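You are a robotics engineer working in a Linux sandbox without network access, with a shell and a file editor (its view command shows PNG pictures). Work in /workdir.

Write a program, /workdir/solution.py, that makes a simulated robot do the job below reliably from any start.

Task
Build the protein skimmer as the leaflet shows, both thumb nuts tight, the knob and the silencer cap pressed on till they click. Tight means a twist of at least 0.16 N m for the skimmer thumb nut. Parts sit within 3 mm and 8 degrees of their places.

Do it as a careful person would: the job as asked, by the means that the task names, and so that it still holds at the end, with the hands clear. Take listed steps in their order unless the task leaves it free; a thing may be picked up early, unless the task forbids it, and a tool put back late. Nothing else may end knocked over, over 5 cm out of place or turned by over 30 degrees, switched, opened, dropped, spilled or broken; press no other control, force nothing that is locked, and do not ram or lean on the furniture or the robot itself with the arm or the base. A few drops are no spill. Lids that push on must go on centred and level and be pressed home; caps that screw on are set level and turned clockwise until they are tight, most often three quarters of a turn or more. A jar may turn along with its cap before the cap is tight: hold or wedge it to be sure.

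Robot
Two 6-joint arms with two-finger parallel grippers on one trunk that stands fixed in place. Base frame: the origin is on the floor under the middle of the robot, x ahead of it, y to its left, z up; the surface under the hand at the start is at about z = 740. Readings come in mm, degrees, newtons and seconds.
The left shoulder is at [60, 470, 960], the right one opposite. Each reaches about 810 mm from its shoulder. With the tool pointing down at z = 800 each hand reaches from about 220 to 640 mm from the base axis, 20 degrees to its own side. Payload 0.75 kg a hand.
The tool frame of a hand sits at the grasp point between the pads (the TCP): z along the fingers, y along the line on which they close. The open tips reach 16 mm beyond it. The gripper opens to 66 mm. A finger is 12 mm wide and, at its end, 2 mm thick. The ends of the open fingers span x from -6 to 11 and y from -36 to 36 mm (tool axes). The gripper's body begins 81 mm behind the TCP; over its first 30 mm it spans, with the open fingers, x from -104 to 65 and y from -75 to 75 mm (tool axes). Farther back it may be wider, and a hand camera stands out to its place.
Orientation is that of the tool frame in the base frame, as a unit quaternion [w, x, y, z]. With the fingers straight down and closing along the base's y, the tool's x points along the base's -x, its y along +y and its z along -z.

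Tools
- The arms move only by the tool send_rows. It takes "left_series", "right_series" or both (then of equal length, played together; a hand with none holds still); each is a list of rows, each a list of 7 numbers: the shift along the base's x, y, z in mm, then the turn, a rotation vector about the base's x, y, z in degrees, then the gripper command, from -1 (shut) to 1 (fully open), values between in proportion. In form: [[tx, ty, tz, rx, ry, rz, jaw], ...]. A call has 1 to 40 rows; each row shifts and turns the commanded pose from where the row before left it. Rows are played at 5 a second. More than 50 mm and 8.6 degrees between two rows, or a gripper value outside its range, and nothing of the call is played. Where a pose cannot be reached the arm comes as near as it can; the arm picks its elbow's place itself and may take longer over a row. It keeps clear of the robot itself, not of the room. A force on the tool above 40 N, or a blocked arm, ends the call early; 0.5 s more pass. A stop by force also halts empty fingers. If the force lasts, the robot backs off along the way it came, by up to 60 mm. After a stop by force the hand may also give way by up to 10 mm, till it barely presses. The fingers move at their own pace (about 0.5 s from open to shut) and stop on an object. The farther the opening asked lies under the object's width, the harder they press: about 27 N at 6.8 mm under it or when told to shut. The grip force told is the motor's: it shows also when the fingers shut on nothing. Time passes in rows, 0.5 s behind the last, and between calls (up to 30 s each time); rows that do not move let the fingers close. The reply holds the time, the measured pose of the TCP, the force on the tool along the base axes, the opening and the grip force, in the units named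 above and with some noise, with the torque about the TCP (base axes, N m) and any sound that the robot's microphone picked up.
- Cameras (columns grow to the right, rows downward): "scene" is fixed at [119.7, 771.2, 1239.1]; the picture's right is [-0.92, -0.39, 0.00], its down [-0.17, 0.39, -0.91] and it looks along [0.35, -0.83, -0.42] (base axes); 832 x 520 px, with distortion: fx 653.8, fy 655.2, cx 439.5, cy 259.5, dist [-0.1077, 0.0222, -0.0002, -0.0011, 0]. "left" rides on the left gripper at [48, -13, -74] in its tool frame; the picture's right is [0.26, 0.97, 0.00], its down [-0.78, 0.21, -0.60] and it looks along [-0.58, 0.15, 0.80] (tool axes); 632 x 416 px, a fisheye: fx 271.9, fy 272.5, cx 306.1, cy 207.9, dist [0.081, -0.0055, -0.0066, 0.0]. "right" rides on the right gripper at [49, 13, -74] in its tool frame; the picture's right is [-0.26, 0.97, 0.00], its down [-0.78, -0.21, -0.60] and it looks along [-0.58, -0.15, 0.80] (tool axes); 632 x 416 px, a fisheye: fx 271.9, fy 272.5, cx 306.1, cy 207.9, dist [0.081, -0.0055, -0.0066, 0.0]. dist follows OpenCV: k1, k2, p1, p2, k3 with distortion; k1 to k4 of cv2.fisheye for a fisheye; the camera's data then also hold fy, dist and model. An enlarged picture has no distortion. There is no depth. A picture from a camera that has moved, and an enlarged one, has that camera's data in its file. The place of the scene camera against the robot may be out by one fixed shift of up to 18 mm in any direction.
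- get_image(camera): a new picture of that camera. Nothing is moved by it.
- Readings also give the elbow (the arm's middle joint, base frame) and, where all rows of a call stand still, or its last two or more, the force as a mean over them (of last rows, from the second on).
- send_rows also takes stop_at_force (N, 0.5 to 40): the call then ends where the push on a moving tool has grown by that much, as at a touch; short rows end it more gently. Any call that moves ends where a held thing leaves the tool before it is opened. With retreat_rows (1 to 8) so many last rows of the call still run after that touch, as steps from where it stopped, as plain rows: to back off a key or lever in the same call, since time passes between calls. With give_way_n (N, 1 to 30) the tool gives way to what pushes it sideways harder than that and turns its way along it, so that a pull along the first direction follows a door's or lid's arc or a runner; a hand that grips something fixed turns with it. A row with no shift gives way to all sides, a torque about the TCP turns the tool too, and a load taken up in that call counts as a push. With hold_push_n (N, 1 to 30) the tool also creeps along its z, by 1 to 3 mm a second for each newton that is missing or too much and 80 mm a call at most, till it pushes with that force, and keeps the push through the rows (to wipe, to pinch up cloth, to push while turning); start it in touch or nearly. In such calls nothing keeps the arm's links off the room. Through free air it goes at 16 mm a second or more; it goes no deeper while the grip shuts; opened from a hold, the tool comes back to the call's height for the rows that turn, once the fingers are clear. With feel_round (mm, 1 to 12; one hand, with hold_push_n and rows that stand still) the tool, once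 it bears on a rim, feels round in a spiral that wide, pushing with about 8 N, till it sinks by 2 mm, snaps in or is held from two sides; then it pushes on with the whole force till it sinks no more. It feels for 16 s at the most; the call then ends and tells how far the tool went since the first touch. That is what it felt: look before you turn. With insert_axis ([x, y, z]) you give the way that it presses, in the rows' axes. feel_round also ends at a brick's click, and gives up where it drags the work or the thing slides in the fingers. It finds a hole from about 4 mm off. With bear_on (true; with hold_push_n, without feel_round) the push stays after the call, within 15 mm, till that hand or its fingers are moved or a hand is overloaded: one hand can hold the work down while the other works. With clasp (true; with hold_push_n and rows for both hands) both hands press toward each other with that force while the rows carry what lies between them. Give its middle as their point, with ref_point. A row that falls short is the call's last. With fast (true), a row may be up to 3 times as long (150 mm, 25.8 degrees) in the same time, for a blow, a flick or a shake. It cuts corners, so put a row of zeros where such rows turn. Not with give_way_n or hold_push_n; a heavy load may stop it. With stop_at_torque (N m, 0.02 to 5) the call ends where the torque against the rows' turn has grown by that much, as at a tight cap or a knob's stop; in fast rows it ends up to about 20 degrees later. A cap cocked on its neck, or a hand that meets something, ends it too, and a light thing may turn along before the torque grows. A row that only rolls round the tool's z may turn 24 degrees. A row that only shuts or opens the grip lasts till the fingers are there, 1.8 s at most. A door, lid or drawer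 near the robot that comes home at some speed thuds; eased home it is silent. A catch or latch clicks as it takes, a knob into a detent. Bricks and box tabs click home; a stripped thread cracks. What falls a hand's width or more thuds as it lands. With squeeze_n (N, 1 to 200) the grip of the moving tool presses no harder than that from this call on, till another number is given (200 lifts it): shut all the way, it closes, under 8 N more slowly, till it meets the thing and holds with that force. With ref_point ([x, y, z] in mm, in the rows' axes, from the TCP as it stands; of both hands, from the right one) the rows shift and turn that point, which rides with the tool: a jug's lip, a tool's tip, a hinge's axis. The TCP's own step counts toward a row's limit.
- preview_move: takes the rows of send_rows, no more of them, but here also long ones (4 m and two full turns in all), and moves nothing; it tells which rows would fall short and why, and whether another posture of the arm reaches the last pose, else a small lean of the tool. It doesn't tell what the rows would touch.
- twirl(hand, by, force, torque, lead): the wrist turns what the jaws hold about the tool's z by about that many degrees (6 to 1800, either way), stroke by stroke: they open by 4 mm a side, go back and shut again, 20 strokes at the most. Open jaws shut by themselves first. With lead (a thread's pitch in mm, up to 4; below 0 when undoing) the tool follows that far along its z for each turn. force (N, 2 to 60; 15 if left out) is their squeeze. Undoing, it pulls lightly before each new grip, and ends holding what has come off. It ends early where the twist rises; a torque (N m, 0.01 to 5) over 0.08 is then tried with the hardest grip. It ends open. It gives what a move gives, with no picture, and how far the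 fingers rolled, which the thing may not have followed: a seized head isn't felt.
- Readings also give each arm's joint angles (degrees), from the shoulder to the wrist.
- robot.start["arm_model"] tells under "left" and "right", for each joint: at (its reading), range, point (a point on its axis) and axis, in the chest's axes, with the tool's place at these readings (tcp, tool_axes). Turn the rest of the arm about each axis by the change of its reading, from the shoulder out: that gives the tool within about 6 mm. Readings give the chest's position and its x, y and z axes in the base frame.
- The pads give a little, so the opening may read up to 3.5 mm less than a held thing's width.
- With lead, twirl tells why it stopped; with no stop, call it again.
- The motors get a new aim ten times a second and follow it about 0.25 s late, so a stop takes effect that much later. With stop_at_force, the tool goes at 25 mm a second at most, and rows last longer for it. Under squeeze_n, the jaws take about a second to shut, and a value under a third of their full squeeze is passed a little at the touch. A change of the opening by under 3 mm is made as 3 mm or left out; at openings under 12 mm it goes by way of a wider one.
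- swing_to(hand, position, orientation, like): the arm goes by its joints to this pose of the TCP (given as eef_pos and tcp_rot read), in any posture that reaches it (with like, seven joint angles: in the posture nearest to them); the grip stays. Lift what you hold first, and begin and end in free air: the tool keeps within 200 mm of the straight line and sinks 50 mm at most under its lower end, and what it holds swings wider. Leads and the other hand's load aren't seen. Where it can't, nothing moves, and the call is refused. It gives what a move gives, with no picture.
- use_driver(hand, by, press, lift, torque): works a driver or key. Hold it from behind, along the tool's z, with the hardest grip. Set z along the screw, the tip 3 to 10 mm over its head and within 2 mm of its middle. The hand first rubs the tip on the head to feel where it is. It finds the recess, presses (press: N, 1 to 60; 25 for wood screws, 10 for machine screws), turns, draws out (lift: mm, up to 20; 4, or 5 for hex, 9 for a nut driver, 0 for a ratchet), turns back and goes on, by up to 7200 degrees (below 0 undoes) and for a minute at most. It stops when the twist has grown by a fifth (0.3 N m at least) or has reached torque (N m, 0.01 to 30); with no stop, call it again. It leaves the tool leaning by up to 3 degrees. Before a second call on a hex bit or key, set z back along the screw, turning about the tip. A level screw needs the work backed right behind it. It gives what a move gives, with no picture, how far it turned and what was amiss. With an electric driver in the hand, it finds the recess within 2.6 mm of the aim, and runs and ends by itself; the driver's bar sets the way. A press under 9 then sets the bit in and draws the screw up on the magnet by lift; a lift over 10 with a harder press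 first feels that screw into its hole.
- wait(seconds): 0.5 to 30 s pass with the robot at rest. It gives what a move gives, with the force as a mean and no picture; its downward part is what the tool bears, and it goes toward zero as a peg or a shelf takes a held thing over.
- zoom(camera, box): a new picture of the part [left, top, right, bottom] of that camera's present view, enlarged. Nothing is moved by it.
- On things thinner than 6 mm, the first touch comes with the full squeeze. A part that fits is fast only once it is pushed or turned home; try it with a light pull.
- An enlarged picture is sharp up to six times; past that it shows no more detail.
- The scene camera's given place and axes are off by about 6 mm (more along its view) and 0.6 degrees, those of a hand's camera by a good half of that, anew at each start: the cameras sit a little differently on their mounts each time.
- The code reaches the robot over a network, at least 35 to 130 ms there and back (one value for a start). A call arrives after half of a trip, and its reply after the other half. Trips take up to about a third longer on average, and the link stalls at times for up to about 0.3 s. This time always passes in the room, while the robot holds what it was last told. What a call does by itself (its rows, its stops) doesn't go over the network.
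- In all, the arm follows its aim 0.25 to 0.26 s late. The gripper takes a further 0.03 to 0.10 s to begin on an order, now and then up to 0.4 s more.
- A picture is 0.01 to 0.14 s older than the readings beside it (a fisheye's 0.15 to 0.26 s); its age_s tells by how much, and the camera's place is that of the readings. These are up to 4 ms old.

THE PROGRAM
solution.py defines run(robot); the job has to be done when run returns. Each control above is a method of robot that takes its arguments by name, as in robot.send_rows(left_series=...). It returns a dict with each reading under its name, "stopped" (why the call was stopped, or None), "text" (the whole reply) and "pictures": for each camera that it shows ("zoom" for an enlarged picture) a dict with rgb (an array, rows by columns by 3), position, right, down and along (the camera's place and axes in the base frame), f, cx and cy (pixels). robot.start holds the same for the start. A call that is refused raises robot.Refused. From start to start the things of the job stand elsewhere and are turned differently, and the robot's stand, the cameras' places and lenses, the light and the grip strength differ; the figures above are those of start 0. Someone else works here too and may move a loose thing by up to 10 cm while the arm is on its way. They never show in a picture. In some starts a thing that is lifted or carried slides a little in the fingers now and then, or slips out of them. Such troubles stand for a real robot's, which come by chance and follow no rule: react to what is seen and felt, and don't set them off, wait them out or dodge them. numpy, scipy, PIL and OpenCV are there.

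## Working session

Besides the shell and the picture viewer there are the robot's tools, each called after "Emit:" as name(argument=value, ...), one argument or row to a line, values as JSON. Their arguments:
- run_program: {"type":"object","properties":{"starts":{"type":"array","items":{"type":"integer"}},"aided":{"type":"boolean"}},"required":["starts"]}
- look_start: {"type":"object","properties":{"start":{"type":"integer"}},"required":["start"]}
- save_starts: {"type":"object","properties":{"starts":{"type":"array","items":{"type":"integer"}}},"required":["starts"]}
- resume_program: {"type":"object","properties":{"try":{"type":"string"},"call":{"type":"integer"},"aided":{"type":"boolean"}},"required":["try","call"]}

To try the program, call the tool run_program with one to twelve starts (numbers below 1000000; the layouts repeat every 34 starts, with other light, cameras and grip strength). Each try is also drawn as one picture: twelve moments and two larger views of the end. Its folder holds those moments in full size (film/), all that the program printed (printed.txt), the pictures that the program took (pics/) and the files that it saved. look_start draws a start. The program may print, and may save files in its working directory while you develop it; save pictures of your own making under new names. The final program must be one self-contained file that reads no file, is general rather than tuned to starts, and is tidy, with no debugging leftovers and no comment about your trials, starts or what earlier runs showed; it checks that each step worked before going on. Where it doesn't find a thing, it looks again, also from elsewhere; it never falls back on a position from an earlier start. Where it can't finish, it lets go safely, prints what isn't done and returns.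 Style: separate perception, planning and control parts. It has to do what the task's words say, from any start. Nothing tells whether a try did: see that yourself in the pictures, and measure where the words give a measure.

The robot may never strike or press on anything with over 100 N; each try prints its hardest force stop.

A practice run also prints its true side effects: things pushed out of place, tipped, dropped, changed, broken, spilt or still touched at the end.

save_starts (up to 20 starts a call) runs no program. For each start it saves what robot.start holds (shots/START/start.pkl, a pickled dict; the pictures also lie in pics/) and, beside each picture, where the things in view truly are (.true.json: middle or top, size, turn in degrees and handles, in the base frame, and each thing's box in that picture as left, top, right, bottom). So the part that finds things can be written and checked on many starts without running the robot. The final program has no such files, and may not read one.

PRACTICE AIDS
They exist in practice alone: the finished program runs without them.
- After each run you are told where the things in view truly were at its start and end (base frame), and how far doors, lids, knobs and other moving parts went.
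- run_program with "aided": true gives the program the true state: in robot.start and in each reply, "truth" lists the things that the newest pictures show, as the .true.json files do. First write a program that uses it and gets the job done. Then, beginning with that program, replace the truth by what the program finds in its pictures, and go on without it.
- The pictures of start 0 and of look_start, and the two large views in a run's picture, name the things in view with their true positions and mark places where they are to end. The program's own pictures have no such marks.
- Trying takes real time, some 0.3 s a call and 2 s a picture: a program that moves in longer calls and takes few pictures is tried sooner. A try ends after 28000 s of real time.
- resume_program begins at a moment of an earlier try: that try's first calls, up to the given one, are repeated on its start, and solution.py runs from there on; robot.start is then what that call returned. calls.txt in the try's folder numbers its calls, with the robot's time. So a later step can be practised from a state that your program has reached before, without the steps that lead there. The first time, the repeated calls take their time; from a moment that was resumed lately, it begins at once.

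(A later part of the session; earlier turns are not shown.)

```bash
cd /workdir && wc -l src/*.py exp/*.py && cat tools/mk.sh && cat exp/common.py exp/full.py exp/r3.py
```

```text
   173 src/a_geom.py
   164 src/b_shape.py
   153 src/c_parts.py
   280 src/d_edges.py
   134 src/e_world.py
   183 src/f_eyes.py
   139 src/f_find.py
   177 src/g_arm.py
   332 src/h_plan.py
   357 src/j_work.py
   292 src/k_job.py
    86 exp/common.py
    17 exp/e1.py
     9 exp/e10.py
    22 exp/e11.py
    18 exp/e12.py
    23 exp/e2.py
    32 exp/e3.py
    20 exp/e4.py
    21 exp/e5.py
    20 exp/e6.py
    33 exp/e7.py
    28 exp/e8.py
    19 exp/e9.py
     5 exp/full.py
     6 exp/r.py
     4 exp/r2.py
     8 exp/r3.py
  2755 total
cd /workdir; cat src/*.py exp/common.py "$@" > solution.py

from types import SimpleNamespace
import pickle, time, os, traceback
np.set_printoptions(precision=2, suppress=True, linewidth=200)
U6=spreads(1,1,1,1)
DBG=dict(n=0,t=0,f=None,keep=True)
def log(*a):
    if DBG['f'] is None: DBG['f']=open('dbg.txt','w')
    print('%d %.0f|'%(DBG['n'],DBG['t']),*a,file=DBG['f'],flush=True)
class Rec:
    def __init__(s, robot):
        s.r=robot; s.start=robot.start; s.Refused=robot.Refused; s.log=[]; s.n=0; s.tag=None
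        s.log.append(dict(n=0,call='start',kw={},rep=dict(robot.start),tag=None))
    def __getattr__(s,name):
        if name.startswith('__'): raise AttributeError(name)
        f=getattr(s.r,name)
        def g(**kw):
            s.n+=1
            r=f(**kw); DBG['n']=s.n; DBG['t']=r.get('time',DBG['t']); rep=dict(r)
            rep['pictures']={c:{k:(v if k!='rgb' else cv2.imencode('.jpg',v,[1,95,7,0x111111])[1]) for k,v in p.items()} for c,p in r.get('pictures',{}).items()}
            odd=[l for l in r['text'].split('\n') if not l.startswith(('time','left_','right_','chest','truth','Picture','picture','stops so far')) and 'joints allow' not in l]
            if odd and name!='zoom': log('   TEXT',name,' / '.join(odd)[:500])
            s.log.append(dict(n=s.n,call=name,kw=kw,rep=rep,tag=s.tag)); return r
        return g
    def save(s): pickle.dump(s.log,open('log.pkl','wb')); pickle.dump(FITS,open('fits.pkl','wb'))
def draw(pic,solids,T,others=(),im=None,text=None,up=1):
    if im is None: im=cv2.resize(np.ascontiguousarray(pic.rgb[...,::-1]),None,fx=up,fy=up,interpolation=cv2.INTER_CUBIC)
    o=Outline(pic,solids,T,list(others),1.0,700)
    for p,c in zip(pic.project(apply(T,o.points)),o.contour):
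        cv2.circle(im,tuple(int(v) for v in np.round(((p+.5)*up-.5)*16)),14,(255,0,255) if c else (0,255,255),-1,16,4)
    if text: cv2.putText(im,text,(5,22),0,.7,(0,255,0),2)
    return im
FITS=[]
def watch():
    os.makedirs('fits',exist_ok=True); plain=World.fit
    def fit(w,camera,picture,solids,frame):
        f=plain(w,camera,picture,solids,frame); name=([t.name for t in w.things.values() if t.frame is frame]+['fingers'])[0]
        d=both_parts(camera.frame.T[:3,:3])@twist_between(f.guess,f.T)/U6
        log('   fit',camera.name,name,'q%.2f n%d'%(f.quality,f.count),d.round(1))
        K={id(v):k for k,v in SHAPES.items()}
        FITS.append(dict(n=DBG['n'],cam=camera.name,name=name,T=f.T,G=f.guess,cov=f.covariance,C=camera.frame.T,q=f.quality,table=picture.table,others=[(K.get(id(s)) or [(b.material,b.corners) for b in s],T) for s,T,_ in f.others if s is not ARM_LINK]))
        picture.im=draw(picture,solids,f.T,[o[:2] for o in f.others],getattr(picture,'im',None)); picture.k=getattr(picture,'k',0)+1
        cv2.putText(picture.im,'%d %s %.2f'%(DBG['n'],name,f.quality),(5,24*picture.k),0,.8,(0,255,0),2)
        cv2.imwrite('fits/%04d.jpg'%DBG['n'],picture.im); return f
    World.fit=fit; follow=Arm.follow
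    def fol(a,path,**k):
        before=[a.angles,*path][-2]; follow(a,path,**k); a.robot.log[-1].update(side=a.side,want=path[-1]-a.joints.offsets,d=path[-1]-before,aim=a.last_aim,got=a.joints.read,rows=len(path))
    Arm.follow=fol
def run(robot):
    rec=Rec(robot); watch()
    try: main(rec)
    except BaseException: log(traceback.format_exc()); raise SystemExit(1)
    finally: rec.save()
NAMES={'skimmer base':'base','skimmer pump':'pump','air silencer':'silencer','silencer foam':'foam','skimmer thumb nut':'first nut','skimmer thumb nut2':'second nut'}
def truth(r):
    d={}
    for t in r['truth']:
        n=t['name']
        while n in d: n+='2'
        d[n]=t
    return d
def cheat(w,start):
    tr={NAMES.get(n,n):t for n,t in truth(start).items()}; T={}
    for n,t in tr.items(): T[n]=pose([*t['centre'][:2],t['foot_top_z'][0]],rot_z(t['yaw']*DEG))
    T['cone plate']=T['cone plate']@pose([0,-13,0]); T['seal board']=T['large seal']@pose([40,0,-17]); T['pipe stand']=T['outlet pipe']@pose([25,0,-8])
    if abs(T['base'][0,3]-405)<3: T['knob']=pose([521,-364,740]); T['silencer cap']=pose([387,-469.5,740])
    w.table=table_top(lattice((215 if 'knob' in T else 253,800),(-560,560)))
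    for n in T:
        t=w.things[n]; t.located=True; w.estimate.put(t.frame,None,T[n],spreads(1 if n=='base' else 2,.1,.02,0 if t.round else 1))
def checkpoint(w,name):
    F=w.estimate.frames; r=w.arms[0].robot
    pickle.dump(dict(start=r.start,P=w.estimate.P,frames=[(None if f.parent is None else F.index(f.parent),f.local) for f in F],table=w.table[0].corners[::2,:2],loc={n:(t.located,t.secured,F.index(t.frame)) for n,t in w.things.items()},
      arms=[(a.joints.read,a.joints.offsets,a.opening,a.extra_sag,a.last_aim,a.command) for a in w.arms],tables=[c.table for c in w.eyes.values()],n=r.n),open('ck_%d.pkl'%r.n,'wb')); log('CHECKPOINT',name)
def restore(r,run,n):
    d=pickle.load(open(f'/workdir/runs/{run}/ck_{n}.pkl','rb')); old(d); now=r.start; r.start=d['start']; w=World(r); F=w.estimate.frames; w.estimate.P=d['P']; w.table=table_top(d['table']) if 'table' in d else table_top(lattice((d['edge'],760),(-680,680))); r.n=DBG['n']=d['n']
    for f,(p,l) in zip(F,d['frames']): f.parent=None if p is None else F[p]; f.local=l
    for n,t in w.things.items(): t.located,t.secured,k=d['loc'][n]; t.frame=F[k]
    for a,v in zip(w.arms,d['arms']):
        a.joints.read,a.joints.offsets,a.opening,a.extra_sag,a.last_aim,a.command=v
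        if now: a.take(now)
    for c,t in zip(w.eyes.values(),d['tables']): c.table=t
    return w
def old(d):
    if 'edge' in d:
        del d['frames'][6]; d['frames']=[(p if p is None or p<6 else p-1,l) for p,l in d['frames']]; k=np.r_[0:36,42:len(d['P'])]; d['P']=d['P'][np.ix_(k,k)]; del d['tables'][0]
        d['loc']={n:(v,False,8+i) for i,(n,v) in enumerate(d['loc'].items())}
def main(r):
    w=World(r); J=Job(w)
    try: J.run(); log('ALL DONE')
    except Trouble as t: log('GAVE UP',t)
    J.park()
def main(r):
    now=r.start; w=restore(r,RUN,CK); J=Job(w); step=LEAFLET[FIRST]; part=w.things[step.part]; host=w.things[step.host]
    for a in w.arms: a.opening=a.width; a.anchor()
    w.estimate.put(part.frame,host.frame,pose(step.seat),spreads(1,1,1,0))
    J.planner.reserved=[(w.things['base'],w.things['base'].T)]
    try:
        J.recover(part,step); J.build(LEAFLET[FIRST:LAST]); log('ALL DONE')
    except Trouble as t: log('GAVE UP',t)
```

```bash
cd /workdir && cat src/j_work.py
```

```text
# ======================================================================
# Control: taking parts, fitting them and pressing them home
# ======================================================================

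HOVER, PECKS = 14.0, 14
STROKE, TIGHT = 156 * DEG, 0.18


def misfit(part, goal):
    """How far a part is from a pose: sideways and upward in mm, and its tilt in degrees."""
    offset = apply(inv(goal), part.T[:3, 3])
    turn = 0 if part.round else abs(wrap(yaw_of(part.T) - yaw_of(goal)))
    return norm(offset[:2]) + 50 * turn, offset[2], angle_between(part.T[:3, 2], goal[:3, 2]) / DEG


def lodged(part, seat, step):
    """Whether a part lies so deep all round that it must be in its last gate."""
    level, height, tilt = misfit(part, seat)
    return level < 6 and -5 < height + part.radius * math.sin(tilt * DEG) < step.gates[-1] - 2


def grips(arm, thing):
    """Whether the fingers stand as far apart as they do on a part."""
    width = GRIPS[thing.kind].width
    return max(width - (12 if thing.kind == "foam" else 4.5), 1.5) < arm.width < width + 1.5


def round_about(T):
    """Poses that the tool passes when it rolls once round."""
    return [spun(T, angle) for angle in SPINS[::3]]


def turn_path(arm, centre, angle):
    """Joint angles that take the tool clockwise round an upright axis."""
    axis, angles = pose(centre), np.linspace(0, angle, int(angle / (8 * DEG)) + 2)[1:]
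    path = [arm.solve(spun(axis, -a) @ inv(axis) @ arm.T, limits=False) for a in angles]
    if any(q is None for q in path):
        raise Trouble(f"the {arm.side} arm cannot reach round the nut")
    return path


class Hands:
    def __init__(self, world, planner):
        self.world, self.planner, self.estimate = world, planner, world.estimate

    def go(self, arm, q):
        """Goes to a posture, if there is a free way."""
        stations = None if q is None else self.planner.way(arm, q)
        if stations is not None:
            arm.swing(*stations)
        return stations is not None

    def go_home(self, arm):
        if not self.go(arm, home_posture(arm)):
            raise Trouble(f"the {arm.side} arm finds no free way back")

    def travel(self, arm, T, *later):
        """Goes to a pose, first sending the other arm home if it is in the way there or at some later poses."""
        q = arm.solve(T, limits=False)
        if self.planner.crowded(arm, [T, *later]) or not self.go(arm, q):
            self.go_home(self.world.other(arm))
            if not self.go(arm, q):
                raise Trouble(f"the {arm.side} arm finds no free way")

    def watch(self, arm, point, radius, *poses):
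        """The cameras for work at a point, after the free hand has gone where it sees that point."""
        other = self.world.other(arm)
        postures = [q for q in (arm.angles, *(arm.solve(T, limits=False) for T in poses)) if q is not None]
        other.opening = Arm.OPEN
        for q in self.planner.viewpoints(other, point, postures, hidden_by=arm.bodies(arm.angles, arm.width), radius=radius)[:3]:
            if self.go(other, q):
                return [self.world.eyes[arm], self.world.eyes[other]]
        if not self.go(other, home_posture(other)) and self.planner.crowded(arm, poses):
            raise Trouble(f"the {other.side} arm is in the way")
        return [self.world.eyes[arm]]

    def back_off(self, arm):
        """Lifts a hand, with what it holds, straight up till it is above all that stands near."""
        held = [thing for thing in self.world.located() if self.world.holder(thing) is arm]
        arm.relax()
        if not held and arm.width > arm.opening + 2:
            arm.grip(min(arm.width + 10, Arm.OPEN))
        lowest = min([apply(arm.T, PADS)] + [thing.T[:3, 3] for thing in held], key=lambda point: point[2])
        near = Obstacles.of_things(self.planner.standing()).near(lowest, 45).points
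        rise = max(near[:, 2].max(initial=TABLE_Z + 40) + 20 - lowest[2], 10)
        arm.follow(climb(arm.angles, forward(arm.angles)[2, 3] + rise, 8))

    def pick(self, thing, carry):
        arm, grip = carry.arm, GRIPS[thing.kind]
        log('pick', thing.name, arm.side, 'lean %.0f cost %.1f' % (math.degrees(math.atan2(-carry.grasp[2, 0], -carry.grasp[2, 2])), carry.cost))  #D
        self.reach(arm, thing, carry.grasp, open_width(thing))
        self.close_on(arm, thing)
        self.estimate.attach(thing.frame, arm.tool)
        self.estimate.loosen(thing.frame, spreads(0.8, 0.5, 1.5, 1.5), arm.T @ pose(PADS))
        arm.load = grip.weight
        arm.move(raised(arm.T, grip.lift), 7)

    def close_on(self, arm, thing):
        grip = GRIPS[thing.kind]
        arm.grip(max(grip.width - grip.pinch, 0))
        log('  width', arm.width)  #D
        if not grips(arm, thing):
            arm.grip(min(max(open_width(thing), arm.width + 10), Arm.OPEN))
            raise Trouble(f"the {thing.name} is not between the fingers")

    def reach(self, arm, thing, G, opening):
        """Makes sure from above that a part is where it should be, and lowers the fingers to a pose in its axes."""
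        above = approach_height(thing, G)
        arm.opening = max(opening, 45)
        self.travel(arm, thing.T @ raised(G, above), thing.T @ G)
        self.world.jostle(thing, 5)
        if not self.world.look(self.world.eyes[arm], thing):
            raise Trouble(f"the {thing.name} is not where it was")
        arm.opening = opening
        arm.move(thing.T @ raised(G, above - 17), 6)
        arm.settle(thing.T @ raised(G, above - 17), 1.5, 3)
        arm.move(thing.T @ G, 8)
        arm.settle(thing.T @ G, 0.7, 0.4 if GRIPS[thing.kind].wall else 0.8)
        log('  at', twist_between(thing.T @ G, arm.T) / U6)  #D
        if norm(twist_between(thing.T @ G, arm.T)[:3]) > 3:
            raise Trouble(f"the fingers met something at the {thing.name}")

    def tool_for(self, thing, T, up=0.0):
        """Where the tool must be for the part that it holds to stand at a pose."""
        return raised(T, up) @ inv(thing.frame.local)

    def measure_held(self, arm, thing, slip):
        self.world.slipped(arm, thing, slip)
        if not grips(arm, thing) or not self.world.look(self.world.eyes[arm], thing, least=0.2 if thing.glassy else 0.3):
            raise Trouble(f"the {thing.name} is not seen in the fingers")

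    def set_down(self, thing, carry):
        """Stands the held part on the table."""
        arm = carry.arm
        self.measure_held(arm, thing, 1)
        self.travel(arm, self.tool_for(thing, carry.goal, 25), self.tool_for(thing, carry.goal))
        self.measure_held(arm, thing, 1.5)
        arm.move(self.tool_for(thing, carry.goal, 4), 8)
        arm.move(self.tool_for(thing, carry.goal, -1), 2)
        self.release(arm, thing)
        self.estimate.put(thing.frame, None, pose([*thing.T[:2, 3], carry.goal[2, 3]], rot_z(yaw_of(thing.T))),
                          thing.standing_spread(2))
        self.withdraw(arm, thing)
        if not self.world.look(self.world.eyes[arm], thing):
            raise Trouble(f"the {thing.name} does not stand where it was set down")

    def release(self, arm, thing, onto=None):
        if arm.push > 3 or arm.load:
            arm.load = 0.0
            arm.relax()
        self.estimate.attach(thing.frame, onto and onto.frame)
        arm.grip(open_width(thing))

    def withdraw(self, arm, thing):
        arm.move(raised(arm.T, max(approach_height(thing, inv(thing.T) @ arm.T), 25)), 8)

    def measure(self, cameras, part, host, point):
        """Measures a part against the skimmer, from the working hand and from aside."""
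        base, marks = self.world.things["base"], self.world.marks(part, host)
        around = np.vstack([apply(part.T, part.corners), point + lattice((-32, 32), (-32, 32), (-22, 5))])
        seen = []
        for watcher in cameras[1:]:
            seen += self.world.look(watcher, base) if base in marks else []
            seen += self.world.look(watcher, *(thing for thing in marks if thing is not base), part, around=around)
        seen += self.world.look(cameras[0], *marks, part, around=around)
        if not set(marks) & set(seen):
            raise Trouble(f"the {host.name} is not seen where it should be")
        if part not in seen:
            raise Trouble(f"the {part.name} is not seen where it should be")

    def fit(self, step, carry):
        """Brings the held part to its seat, and lets go of it there."""
        arm, part, host = carry.arm, self.world.things[step.part], self.world.things[step.host]
        seat = pose(step.seat, rot_z(part.round * (yaw_of(carry.goal) - yaw_of(host.T))))
        depth, leeway = FINISHES[step.finish].depth, FINISHES[step.finish].leeway

        def tool(up, aside=(0, 0)):
            return self.tool_for(part, host.T @ shifted(seat, [*aside, up]))

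        def offset():
            return apply(inv(host.T @ seat), part.T[:3, 3])

        def measure(gate, slip):
            self.world.slipped(arm, part, slip)
            self.world.jostle(host, 1)
            self.measure(cameras, part, host, apply(host.T @ seat, gate * EZ))
            log('  measured', offset(), 'tilt %.1f' % misfit(part, host.T @ seat)[2], 'F', arm.force)  #D

        def inside(gate):
            level, height, tilt = misfit(part, host.T @ seat)
            return level < leeway and tilt < 1.2 * leeway + 1 and height < gate - depth

        def peck(gate, aside):
            """Comes down on the opening once; gives where the part landed."""
            arm.move(tool(gate + 4, aside), 4)
            arm.settle(tool(gate + 2.5, aside), 0.8, 2, 3)
            log('  aligned', aside, offset())  #D
            arm.move(tool(gate - 1.5, aside), 1.3)
            landed = offset()[:2]
            log('  landed', offset(), arm.force)  #D
            for push in (1, 3 if step.finish == "slip on" else 6):
                if offset()[2] > gate - depth and norm(offset()[:2] - aside) < 2:
                    arm.move(tool(offset()[2] - 2, aside), 1.0, push=push)
                    log('  pushed', push, offset(), arm.force)  #D
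            return landed

        def enter(gate):
            """Pecks where the opening most likely is, till the part is in it."""
            places = lattice(*[np.arange(-3, 3.1, 0.25)] * 2)
            places = places[np.linalg.norm(places, axis=1) < leeway - 0.3]
            belief, drift = np.exp(-(places ** 2).sum(1) / 1.3), np.zeros(2)
            for count in range(PECKS):
                aside = places[belief.argmax()] - drift
                landed = peck(gate, aside)
                if offset()[2] < gate - depth or count % 2:
                    measure(gate, 0.8)
                if inside(gate):
                    return
                if offset()[2] > gate - depth:
                    belief *= 1 - 0.8 * np.exp(-((places - landed) ** 2).sum(1) / 1.3)
                drift += (np.clip(landed - aside, -2, 2) - drift) / min(count + 2, 4)
            raise Trouble(f"the {part.name} does not go in")

        self.measure_held(arm, part, 1)
        self.travel(arm, tool(step.gates[0] + HOVER))
        lowest = step.gates[0] - 3 if step.finish == "slip on" else 0
        later = round_about(tool(0)) if step.finish == "screw" else [tool(lowest)]
        cameras = self.watch(arm, apply(host.T @ seat, step.gates[0] * EZ), part.radius, *later)
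        self.world.jostle(host, 3)
        clicks = self.world.clicks()
        try:
            for gate in step.gates:
                self.sink(arm, tool(gate + HOVER), 0, 10, near=5)
                measure(gate, 1.5 if gate == step.gates[0] else 0.5)
                enter(gate)
            if step.finish == "screw":
                self.stroke(arm, part.T[:3, 3])
            elif step.finish != "slip on":
                self.sink(arm, tool(0), 0 if part.kind == "foam" else 5, 15)
        except Trouble as trouble:
            log('  in fit:', trouble)  #D
            if not lodged(part, host.T @ seat, step):
                raise
        self.release(arm, part, host)
        part.secured, part.pushes = step.finish == "set" or (step.finish == "click" and self.world.clicks() > clicks), 0
        self.withdraw(arm, part)
        if step.finish == "slip on":
            self.estimate.put(part.frame, host.frame, raised(seat, 0.7 * lowest), spreads(0.5, 0.3 * lowest, 3, 0))
        self.world.jostle(part, 6)
        self.measure(cameras, part, host, apply(host.T, step.seat))
        log('FITTED', part.name, offset(), 'tilt %.1f' % misfit(part, host.T @ seat)[2], part.secured)  #D

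    def sink(self, arm, T, least, most, near=0.7):
        """Goes down to a pose, pushing harder while it is held back, and ends with the least force or with a click."""
        push, stride, drift, clicks = 0.0, 6.0, np.zeros(2), self.world.clicks()
        for _ in range(40):
            left = arm.T[2, 3] - T[2, 3]
            if self.world.clicks() > clicks or push > most or (left < near + arm.push / 15 and arm.push >= least) or left < -3:
                break
            step = np.clip(left, 0.8, stride)
            arm.move(shifted(T, [*-drift, left - step]), min(2.6, step / 2), push=push)
            drift = np.clip(0.8 * drift + 0.4 * (arm.T - T)[:2, 3], -1.5, 1.5)
            log('  sink', push, arm.T[:3, 3] - T[:3, 3], arm.force)  #D
            if left < 1.5 or arm.T[2, 3] - T[2, 3] > left - 0.5 * step:
                push, stride = push + 5, 2.0
            else:
                stride = min(2 * stride, 4 if push else 10)
        if arm.push:
            arm.relax()

    def push(self, step):
        """Pushes a part down to its seat with the fingertips."""
        part, host = self.world.things[step.part], self.world.things[step.host]
        seat = pose(step.seat, rot_z(yaw_of(part.T) - yaw_of(host.T)))
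        _, arm, G, _ = self.planner.push(part, host.T @ seat)
        if arm is None:
            raise Trouble(f"no hand can push the {part.name}")
        proud = misfit(part, host.T @ seat)[1]
        log('push', part.name, arm.side, 'lean %.0f' % math.degrees(math.atan2(-G[2, 0], -G[2, 2])))  #D
        arm.opening = touch_width(part)
        self.travel(arm, raised(host.T @ seat @ G, proud + 22), host.T @ seat @ G)
        cameras = self.watch(arm, part.T[:3, 3], part.radius, host.T @ seat @ G)
        arm.move(raised(host.T @ seat @ G, proud + 5), 6)
        self.measure(cameras, part, host, part.T[:3, 3])
        astray = apply(part.T, part.height * EZ) - apply(host.T @ seat, part.height * EZ)
        aim = shifted(host.T @ seat @ G, np.clip(astray * [1, 1, 0] * (1 + part.pushes % 3) / 2, -1.5, 1.5))
        arm.settle(raised(aim, proud + 2.5), 0.4, 1)
        clicks = self.world.clicks()
        try:
            self.sink(arm, aim, *FINISHES[step.finish].forces)
        except Stopped as stop:
            log('  in push:', stop)  #D
            arm.relax()
        pushed_to = (arm.T @ inv(G))[2, 3] - (host.T @ seat)[2, 3]
        part.secured |= self.world.clicks() > clicks if step.finish == "click" else abs(pushed_to) < 3
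        part.pushes += 1
        self.estimate.put(part.frame, host.frame, raised(seat, pushed_to), spreads(0.5, 1.5, min(2, 60 / part.height), 0))
        arm.move(raised(host.T @ seat @ G, proud + 24), 8)
        self.world.jostle(part, 5)
        self.measure(cameras, part, host, part.T[:3, 3])
        log('PUSHED', part.name, apply(inv(host.T @ seat), part.T[:3, 3]), 'tilt %.1f' % misfit(part, host.T @ seat)[2], part.secured, 'to %.1f' % pushed_to)  #D

    def stroke(self, arm, stud):
        """Turns a held nut clockwise as far as the wrist goes; gives False if a rising twist stopped it."""
        try:
            arm.follow(turn_path(arm, stud, max(STROKE - arm.angles[5], 0)), push=2, stop_at_torque=0.14)
        except Stopped:
            return False
        return True

    def screw(self, step):
        """Runs a nut down its stud, stroke by stroke, and twists it tight."""
        nut, base = self.world.things[step.part], self.world.things[step.host]

        def first_grasp(arm):
            return pose(nut.T[:3, 3]) @ grasp(nut, arm.azimuth(nut.T[:3, 3]) + STROKE, 0)

        def grip_anew():
            """Lets go, measures the nut and takes it with the wrist turned back; gives its height over the seat."""
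            arm.grip(open_width(nut))
            arm.relax()
            self.estimate.loosen(nut.frame, spreads(0, 1))
            self.world.jostle(base, 10)
            self.measure(cameras, nut, base, nut.T[:3, 3])
            log('  nut', nut.frame.local[:3, 3], base.T[:2, 3], '%.1f' % (yaw_of(base.T) / DEG), np.array(idle))  #D
            arm.swing(arm.solve(first_grasp(arm), limits=False))
            arm.settle(first_grasp(arm), 0.7, 0.8)
            self.close_on(arm, nut)
            return misfit(nut, base.T @ pose(step.seat))[1]

        arm = min(self.world.arms, key=lambda arm: posture_cost(arm.solve(raised(first_grasp(arm), 30))))
        log('screw', nut.name, arm.side)  #D
        arm.opening = open_width(nut)
        self.travel(arm, raised(first_grasp(arm), 30), *round_about(first_grasp(arm)))
        cameras = self.watch(arm, nut.T[:3, 3], nut.radius, *round_about(first_grasp(arm)))
        arm.follow(turn_path(arm, nut.T[:3, 3], 30 * DEG))
        idle = [arm.torque[2]]
        self.reach(arm, nut, inv(nut.T) @ first_grasp(arm), open_width(nut))
        self.close_on(arm, nut)
        for _ in range(12):
            free = self.stroke(arm, nut.T[:3, 3])
            idle += [arm.torque[2]] * free
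            if grip_anew() < 2 and not free:
                twists = []
                while len(twists) < 4 and sum(twist > TIGHT for twist in twists) < 2:
                    arm.follow(turn_path(arm, nut.T[:3, 3], 15 * DEG), push=3)
                    twists.append(arm.torque[2] - np.median(idle))
                log('  twists', np.array(twists), arm.width)  #D
                nut.secured = max(twists) > TIGHT
            if nut.secured:
                break
        arm.grip(open_width(nut))
        self.withdraw(arm, nut)
        self.world.jostle(base, 10)
        self.measure(cameras, nut, base, nut.T[:3, 3])
```

```bash
cd /workdir && cat src/k_job.py
```

```text
# ======================================================================
# Control: looking round
# ======================================================================

FINDING_ORDER = ("base", "seal board", "pipe stand", "cone plate", "cup lid", "bubble plate", "collection cup", "pump",
                 "knob", "silencer cap", "first nut", "second nut", "silencer", "foam", "large seal", "small seal",
                 "body tube", "neck tube")
SURVEYS = ([(360, 450), (600, 450), (480, 360), (600, 270), (600, 90), (480, 180), (360, 90), (360, 270)],
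           [(330, 360), (480, 520), (680, 380), (480, 270), (640, 180), (480, 40), (330, 0), (330, 180)])
VANTAGES = ((390, 0, 0), (330, 0.7, -1), (330, -0.6, 1), (360, 0.35, 0.8), (360, -0.3, -0.8))


class Scout:
    """Takes the hands' cameras to where they find things."""

    def __init__(self, world, hands):
        self.world, self.hands, self.estimate = world, hands, world.estimate

    def overlook(self, arm, point, vantage):
        """Brings a camera over a point, if that can be done."""
        distance, around, roll = vantage
        q = overlook(arm, point, distance, around * arm.sign, roll * arm.sign)
        if q is None:
            return False
        if not any(self.world.holder(thing) is arm for thing in self.world.located()):
            arm.opening = Arm.OPEN
        try:
            self.hands.travel(arm, arm.pose_at(q))
        except Trouble:
            return False
        return True

    def cameras_over(self, point, most=3):
        """One after the other, cameras that have just been brought over a point."""
        arms = sorted(self.world.arms, key=lambda arm: norm(point - arm.origin))
        visits = (self.world.eyes[arm] for arm in arms for vantage in VANTAGES if self.overlook(arm, point, vantage))
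        return itertools.islice(visits, most)

    def cameras_beside(self, point, radius):
        """One after the other, the two cameras, each just brought to where it sees a point from the side."""
        for arm in self.world.arms:
            self.hands.go_home(arm)
            yield from self.hands.watch(arm, point, radius)[1:]

    def view(self, camera, point, half):
        return View(camera, self.world.picture(camera, point + lattice((-half, half), (-half, half), [0])))

    def calibrate(self):
        """Finds the base, and learns the errors of both arms by looking at it from several sides."""
        base, middle = self.world.things["base"], np.array([480, 0, TABLE_Z])
        for arm in self.world.arms:
            arm.anchor()
        for arm in self.world.arms:
            self.hands.go_home(arm)
            self.world.look_at_fingers(arm)
        if not any(self.find_base(camera, self.view(camera, middle, 200)) for camera in self.cameras_over(middle, 8)):
            raise Trouble("the base is not found")
        for arm in self.world.arms:
            sightings = (vantage for vantage in VANTAGES if self.overlook(arm, base.T[:3, 3] + 50 * EZ, vantage)
                         and self.world.look(self.world.eyes[arm], base, least=0.4))
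            if len(list(itertools.islice(sightings, 4))) < 2:
                raise Trouble(f"the {arm.side} camera does not make out the base")
            self.hands.go_home(arm)
            log('offsets', arm.joints.offsets / DEG)  #D

    def find_base(self, camera, view):
        """Locates the base with a camera whose errors are not known yet."""
        base, fits = self.world.things["base"], []
        for _, T in Chart(self.world, [view]).guesses(base):
            self.estimate.put(base.frame, None, T, base.standing_spread(15))
            fits.append((self.world.fit(camera, view.picture, base.solids, base.frame), T))
        fit, T = max(fits, key=lambda entry: entry[0].quality, default=(None, None))
        if fit and fit.quality > 0.42:
            self.estimate.put(base.frame, None, T, base.standing_spread(60))
            self.world.accept(camera, fit, base.frame)
            base.located = True
        return base.located

    def missing(self):
        return [thing.name for thing in self.world.things.values() if not thing.located]

    def find_missing(self, views):
        """Locates what some views show of the missing things; gives whether none is missing now."""
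        for name in FINDING_ORDER:
            if not self.world.things[name].located:
                Chart(self.world, views).find(self.world.things[name])
        return not self.missing()

    def survey(self):
        """Looks over the whole table, if need be twice, till nothing is missing."""
        views = []
        for points, vantage in zip(SURVEYS, VANTAGES[::3]):
            for arm in self.world.arms:
                for point in np.array([(x, y * arm.sign, TABLE_Z) for x, y in points]):
                    if self.overlook(arm, point, vantage):
                        views.append(self.view(self.world.eyes[arm], point, 165))
            self.world.table = Chart(self.world, views).table()
            if self.find_missing(views):
                return
        raise Trouble(f"not found: {', '.join(self.missing())}")

    def sees(self, thing):
        """Whether a thing shows about where it is thought to be."""
        self.world.jostle(thing, 20)
        return any(self.world.look(camera, thing, least=0.36 if thing.glassy else 0.45)
                   for camera in self.cameras_over(thing.T[:3, 3], 2))

    def check_skimmer(self, doubted):
        """Locates the base anew with all that is on it, but not by a part that is in doubt; it may have been moved."""
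        base = self.world.things["base"]
        mark = self.world.marks(doubted, base)[0]
        self.estimate.loosen(base.frame, spreads(35, 0, 0, 10))
        around = base.T[:3, 3] + lattice((-170, 170), (-170, 170), [40])
        if not any(self.world.look(camera, mark, around=around, least=0.4) for camera in self.cameras_over(mark.T[:3, 3], 5)):
            self.search(base)
        self.world.jostle(base, 5)

    def inspect(self):
        """Measures all parts of the built skimmer anew from two sides."""
        base, parts = self.world.things["base"], [self.world.things[step.part] for step in LEAFLET]
        for part in parts:
            self.estimate.loosen(part.frame, spreads(0.5, 0.5, min(2, 60 / part.height), 0))
        for camera in self.cameras_beside(base.T[:3, 3] + 170 * EZ, 60):
            self.world.look(camera, base, *parts[:4], least=0.4)
            self.world.look(camera, *parts[4:], around=base.T[:3, 3] + lattice((-70, 70), (-70, 70), (125, 265)), least=0.4)
        log('INSPECT', *['%s %.1f/%.1f/%.0f' % (s.part, *misfit(p, self.world.things[s.host].T @ pose(s.seat))) for s, p in zip(LEAFLET, parts)])  #D

    def finds_at_seat(self, step):
        """Looks for a part all along the way into its seat; a seal may also hang askew on the rim."""
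        part, host = self.world.things[step.part], self.world.things[step.host]
        reach, views = part.radius + 25, []
        around = apply(host.T, step.seat + lattice((-reach, reach), (-reach, reach), (-15, step.gates[0] + part.height)))
        for camera in self.cameras_beside(apply(host.T, step.seat + step.gates[0] * EZ), part.radius):
            self.world.look(camera, *self.world.marks(part, host))
            views.append(View(camera, self.world.picture(camera, around)))
        seat, chart = host.T @ pose(step.seat), Chart(self.world, views)
        guesses = [raised(seat, up) for up in np.linspace(0, step.gates[0], int(step.gates[0] / 9) + 2)]
        if step.finish == "slip on":
            guesses += [seat @ pose((step.gates[0] - 4) * EZ, rot_z(spin) @ rot_y(tilt * DEG))
                        for tilt, spins in ((22, SPINS[::4]), (46, SPINS[::2])) for spin in spins]
        spread = spreads(2, 3, min(60 / part.height, 8), 0)
        quality, T = max((chart.test(part.solids, T, spread) for T in guesses), key=lambda tested: tested[0])
        log('  at seat', part.name, '%.2f' % quality, np.array(misfit(SimpleNamespace(T=T, round=True), seat)))  #D
        if quality > (0.38 if part.glassy else 0.48):
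            self.estimate.put(part.frame, host.frame, inv(host.T) @ T, spread / 2)
            part.located = True
            return True
        return False

    def search(self, thing):
        """Looks for a thing round where it last was, and then everywhere."""
        self.world.lose(thing)
        point, views = thing.T[:3, 3], []
        for camera in self.cameras_over(point):
            views.append(self.view(camera, point, 165))
            if self.find_missing(views):
                return
        self.survey()


# ======================================================================
# The job
# ======================================================================

class Job:
    ATTEMPTS = 12

    def __init__(self, world):
        self.world, self.things = world, world.things
        self.planner = Planner(world)
        self.hands = Hands(world, self.planner)
        self.scout = Scout(world, self.hands)
        self.carry = None

    def run(self):
        self.scout.calibrate()
        self.scout.survey()
        checkpoint(self.world, 'surveyed')  #D
        self.make_room()
        self.build(LEAFLET)
        self.scout.inspect()

    def build(self, steps):
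        self.planner.reserved = [(self.things["base"], self.things["base"].T)]
        for step in steps:
            checkpoint(self.world, '%d %s' % (LEAFLET.index(step), step.part))  #D
            if step.part == "first nut":
                self.pair_nuts()
            self.insist(self.things[step.part], lambda: self.advance(step), step)
        checkpoint(self.world, 'end')  #D

    def insist(self, thing, advance, step=None):
        """Repeats the next thing to do for a part till it is done, and sets right what goes wrong on the way."""
        upset = False
        for _ in range(self.ATTEMPTS):
            try:
                if upset:
                    self.recover(thing, step)
                    upset = False
                if advance():
                    return
            except Trouble as trouble:
                print(f"{trouble}; looking again")
                log('TROUBLE', trouble)  #D
                upset = True
        raise Trouble(f"the {thing.name} could not be put in its place")

    def recover(self, thing, step):
        """Gets the hands clear, and finds out where the skimmer and a part are now."""
        arm = self.world.holder(thing)
        if arm and not grips(arm, thing):
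            self.world.lose(thing)
            arm = None
        for each in self.world.arms:
            self.hands.back_off(each)
        if arm:
            self.world.slipped(arm, thing, 4)
        if thing is not self.things["base"]:
            self.scout.check_skimmer(thing)
        if not arm:
            at_seat = step and norm((thing.T[:3, 3] - apply(self.things[step.host].T, step.seat))[:2]) < 50
            if not (self.scout.finds_at_seat(step) if at_seat else thing.located and self.scout.sees(thing)):
                self.scout.search(thing)

    def take(self, thing, carry):
        if carry.arm is None:
            raise Trouble(f"no hand can carry the {thing.name}")
        self.carry = carry
        self.hands.pick(thing, carry)

    def shift(self, thing, plan):
        """Carries a part to another place on the table."""
        if not self.world.holder(thing):
            self.take(thing, plan())
        self.hands.set_down(thing, self.carry)
        return True

    def make_room(self):
        """Brings the base to where both hands work well, after clearing loose parts from there."""
        base, place = self.things["base"], self.planner.work_place()
        if place is None:
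            raise Trouble("there is no place for the base within reach")
        log('place', place[:2, 3], '%.0f' % (yaw_of(place) / DEG), 'from', base.T[:2, 3], '%.0f' % (yaw_of(base.T) / DEG))  #D
        self.planner.reserved = [(base, place)]
        for thing in self.planner.in_the_way(place):
            self.insist(thing, lambda: self.shift(thing, lambda: self.planner.aside(thing)))
        if norm(twist_between(base.T, place) / spreads(8, 8, 5, 5)) > 1:
            self.insist(base, lambda: self.shift(base, lambda: self.planner.carry(base, base.T, place)))

    def pair_nuts(self):
        """Gives each stud the nut that lies on its side."""
        first, second = self.things["first nut"], self.things["second nut"]
        a, b = apply(self.things["base"].T, [step.seat for step in LEAFLET if step.finish == "screw"])
        if (a - b)[1] * (first.T - second.T)[1, 3] < 0:
            first.name, second.name = second.name, first.name
            self.things.update({nut.name: nut for nut in (first, second)})

    def advance(self, step):
        """Does what a part needs next; gives True once it is seen to sit fast in its place."""
        part, host = self.things[step.part], self.things[step.host]
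        level, height, tilt = misfit(part, host.T @ pose(step.seat))
        centred = level < 2.2 and tilt < 7
        if part.frame.parent is not host.frame or not (centred or lodged(part, host.T @ pose(step.seat), step)):
            self.bring(step)
        elif step.finish == "screw":
            if part.secured:
                return True
            self.hands.screw(step)
        elif not part.secured or height > np.clip(1 + 0.4 * part.pushes, 1.4, 2.7) or tilt > 6:
            self.hands.push(step)
        else:
            return True
        return False

    def bring(self, step):
        """Takes a part from where it is to its seat, passing it on over the table where one grasp will not do."""
        part = self.things[step.part]
        while not self.world.holder(part):
            low = step.gates[0] - 2 if step.finish == "slip on" else 0
            goal = raised(self.things[step.host].T @ pose(step.seat), low)
            route = self.planner.route(part, goal, step.gates[0] + HOVER - low, [0] if step.finish == "screw" else LEANS)
            self.take(part, route[0] if route else Carry())
            if len(route) > 1:
                self.insist(part, lambda: self.shift(part, lambda: self.planner.aside(part)))
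        self.hands.fit(step, self.carry)

    def park(self):
        for arm in self.world.arms:
            self.hands.back_off(arm)
            self.hands.go(arm, home_posture(arm))
```

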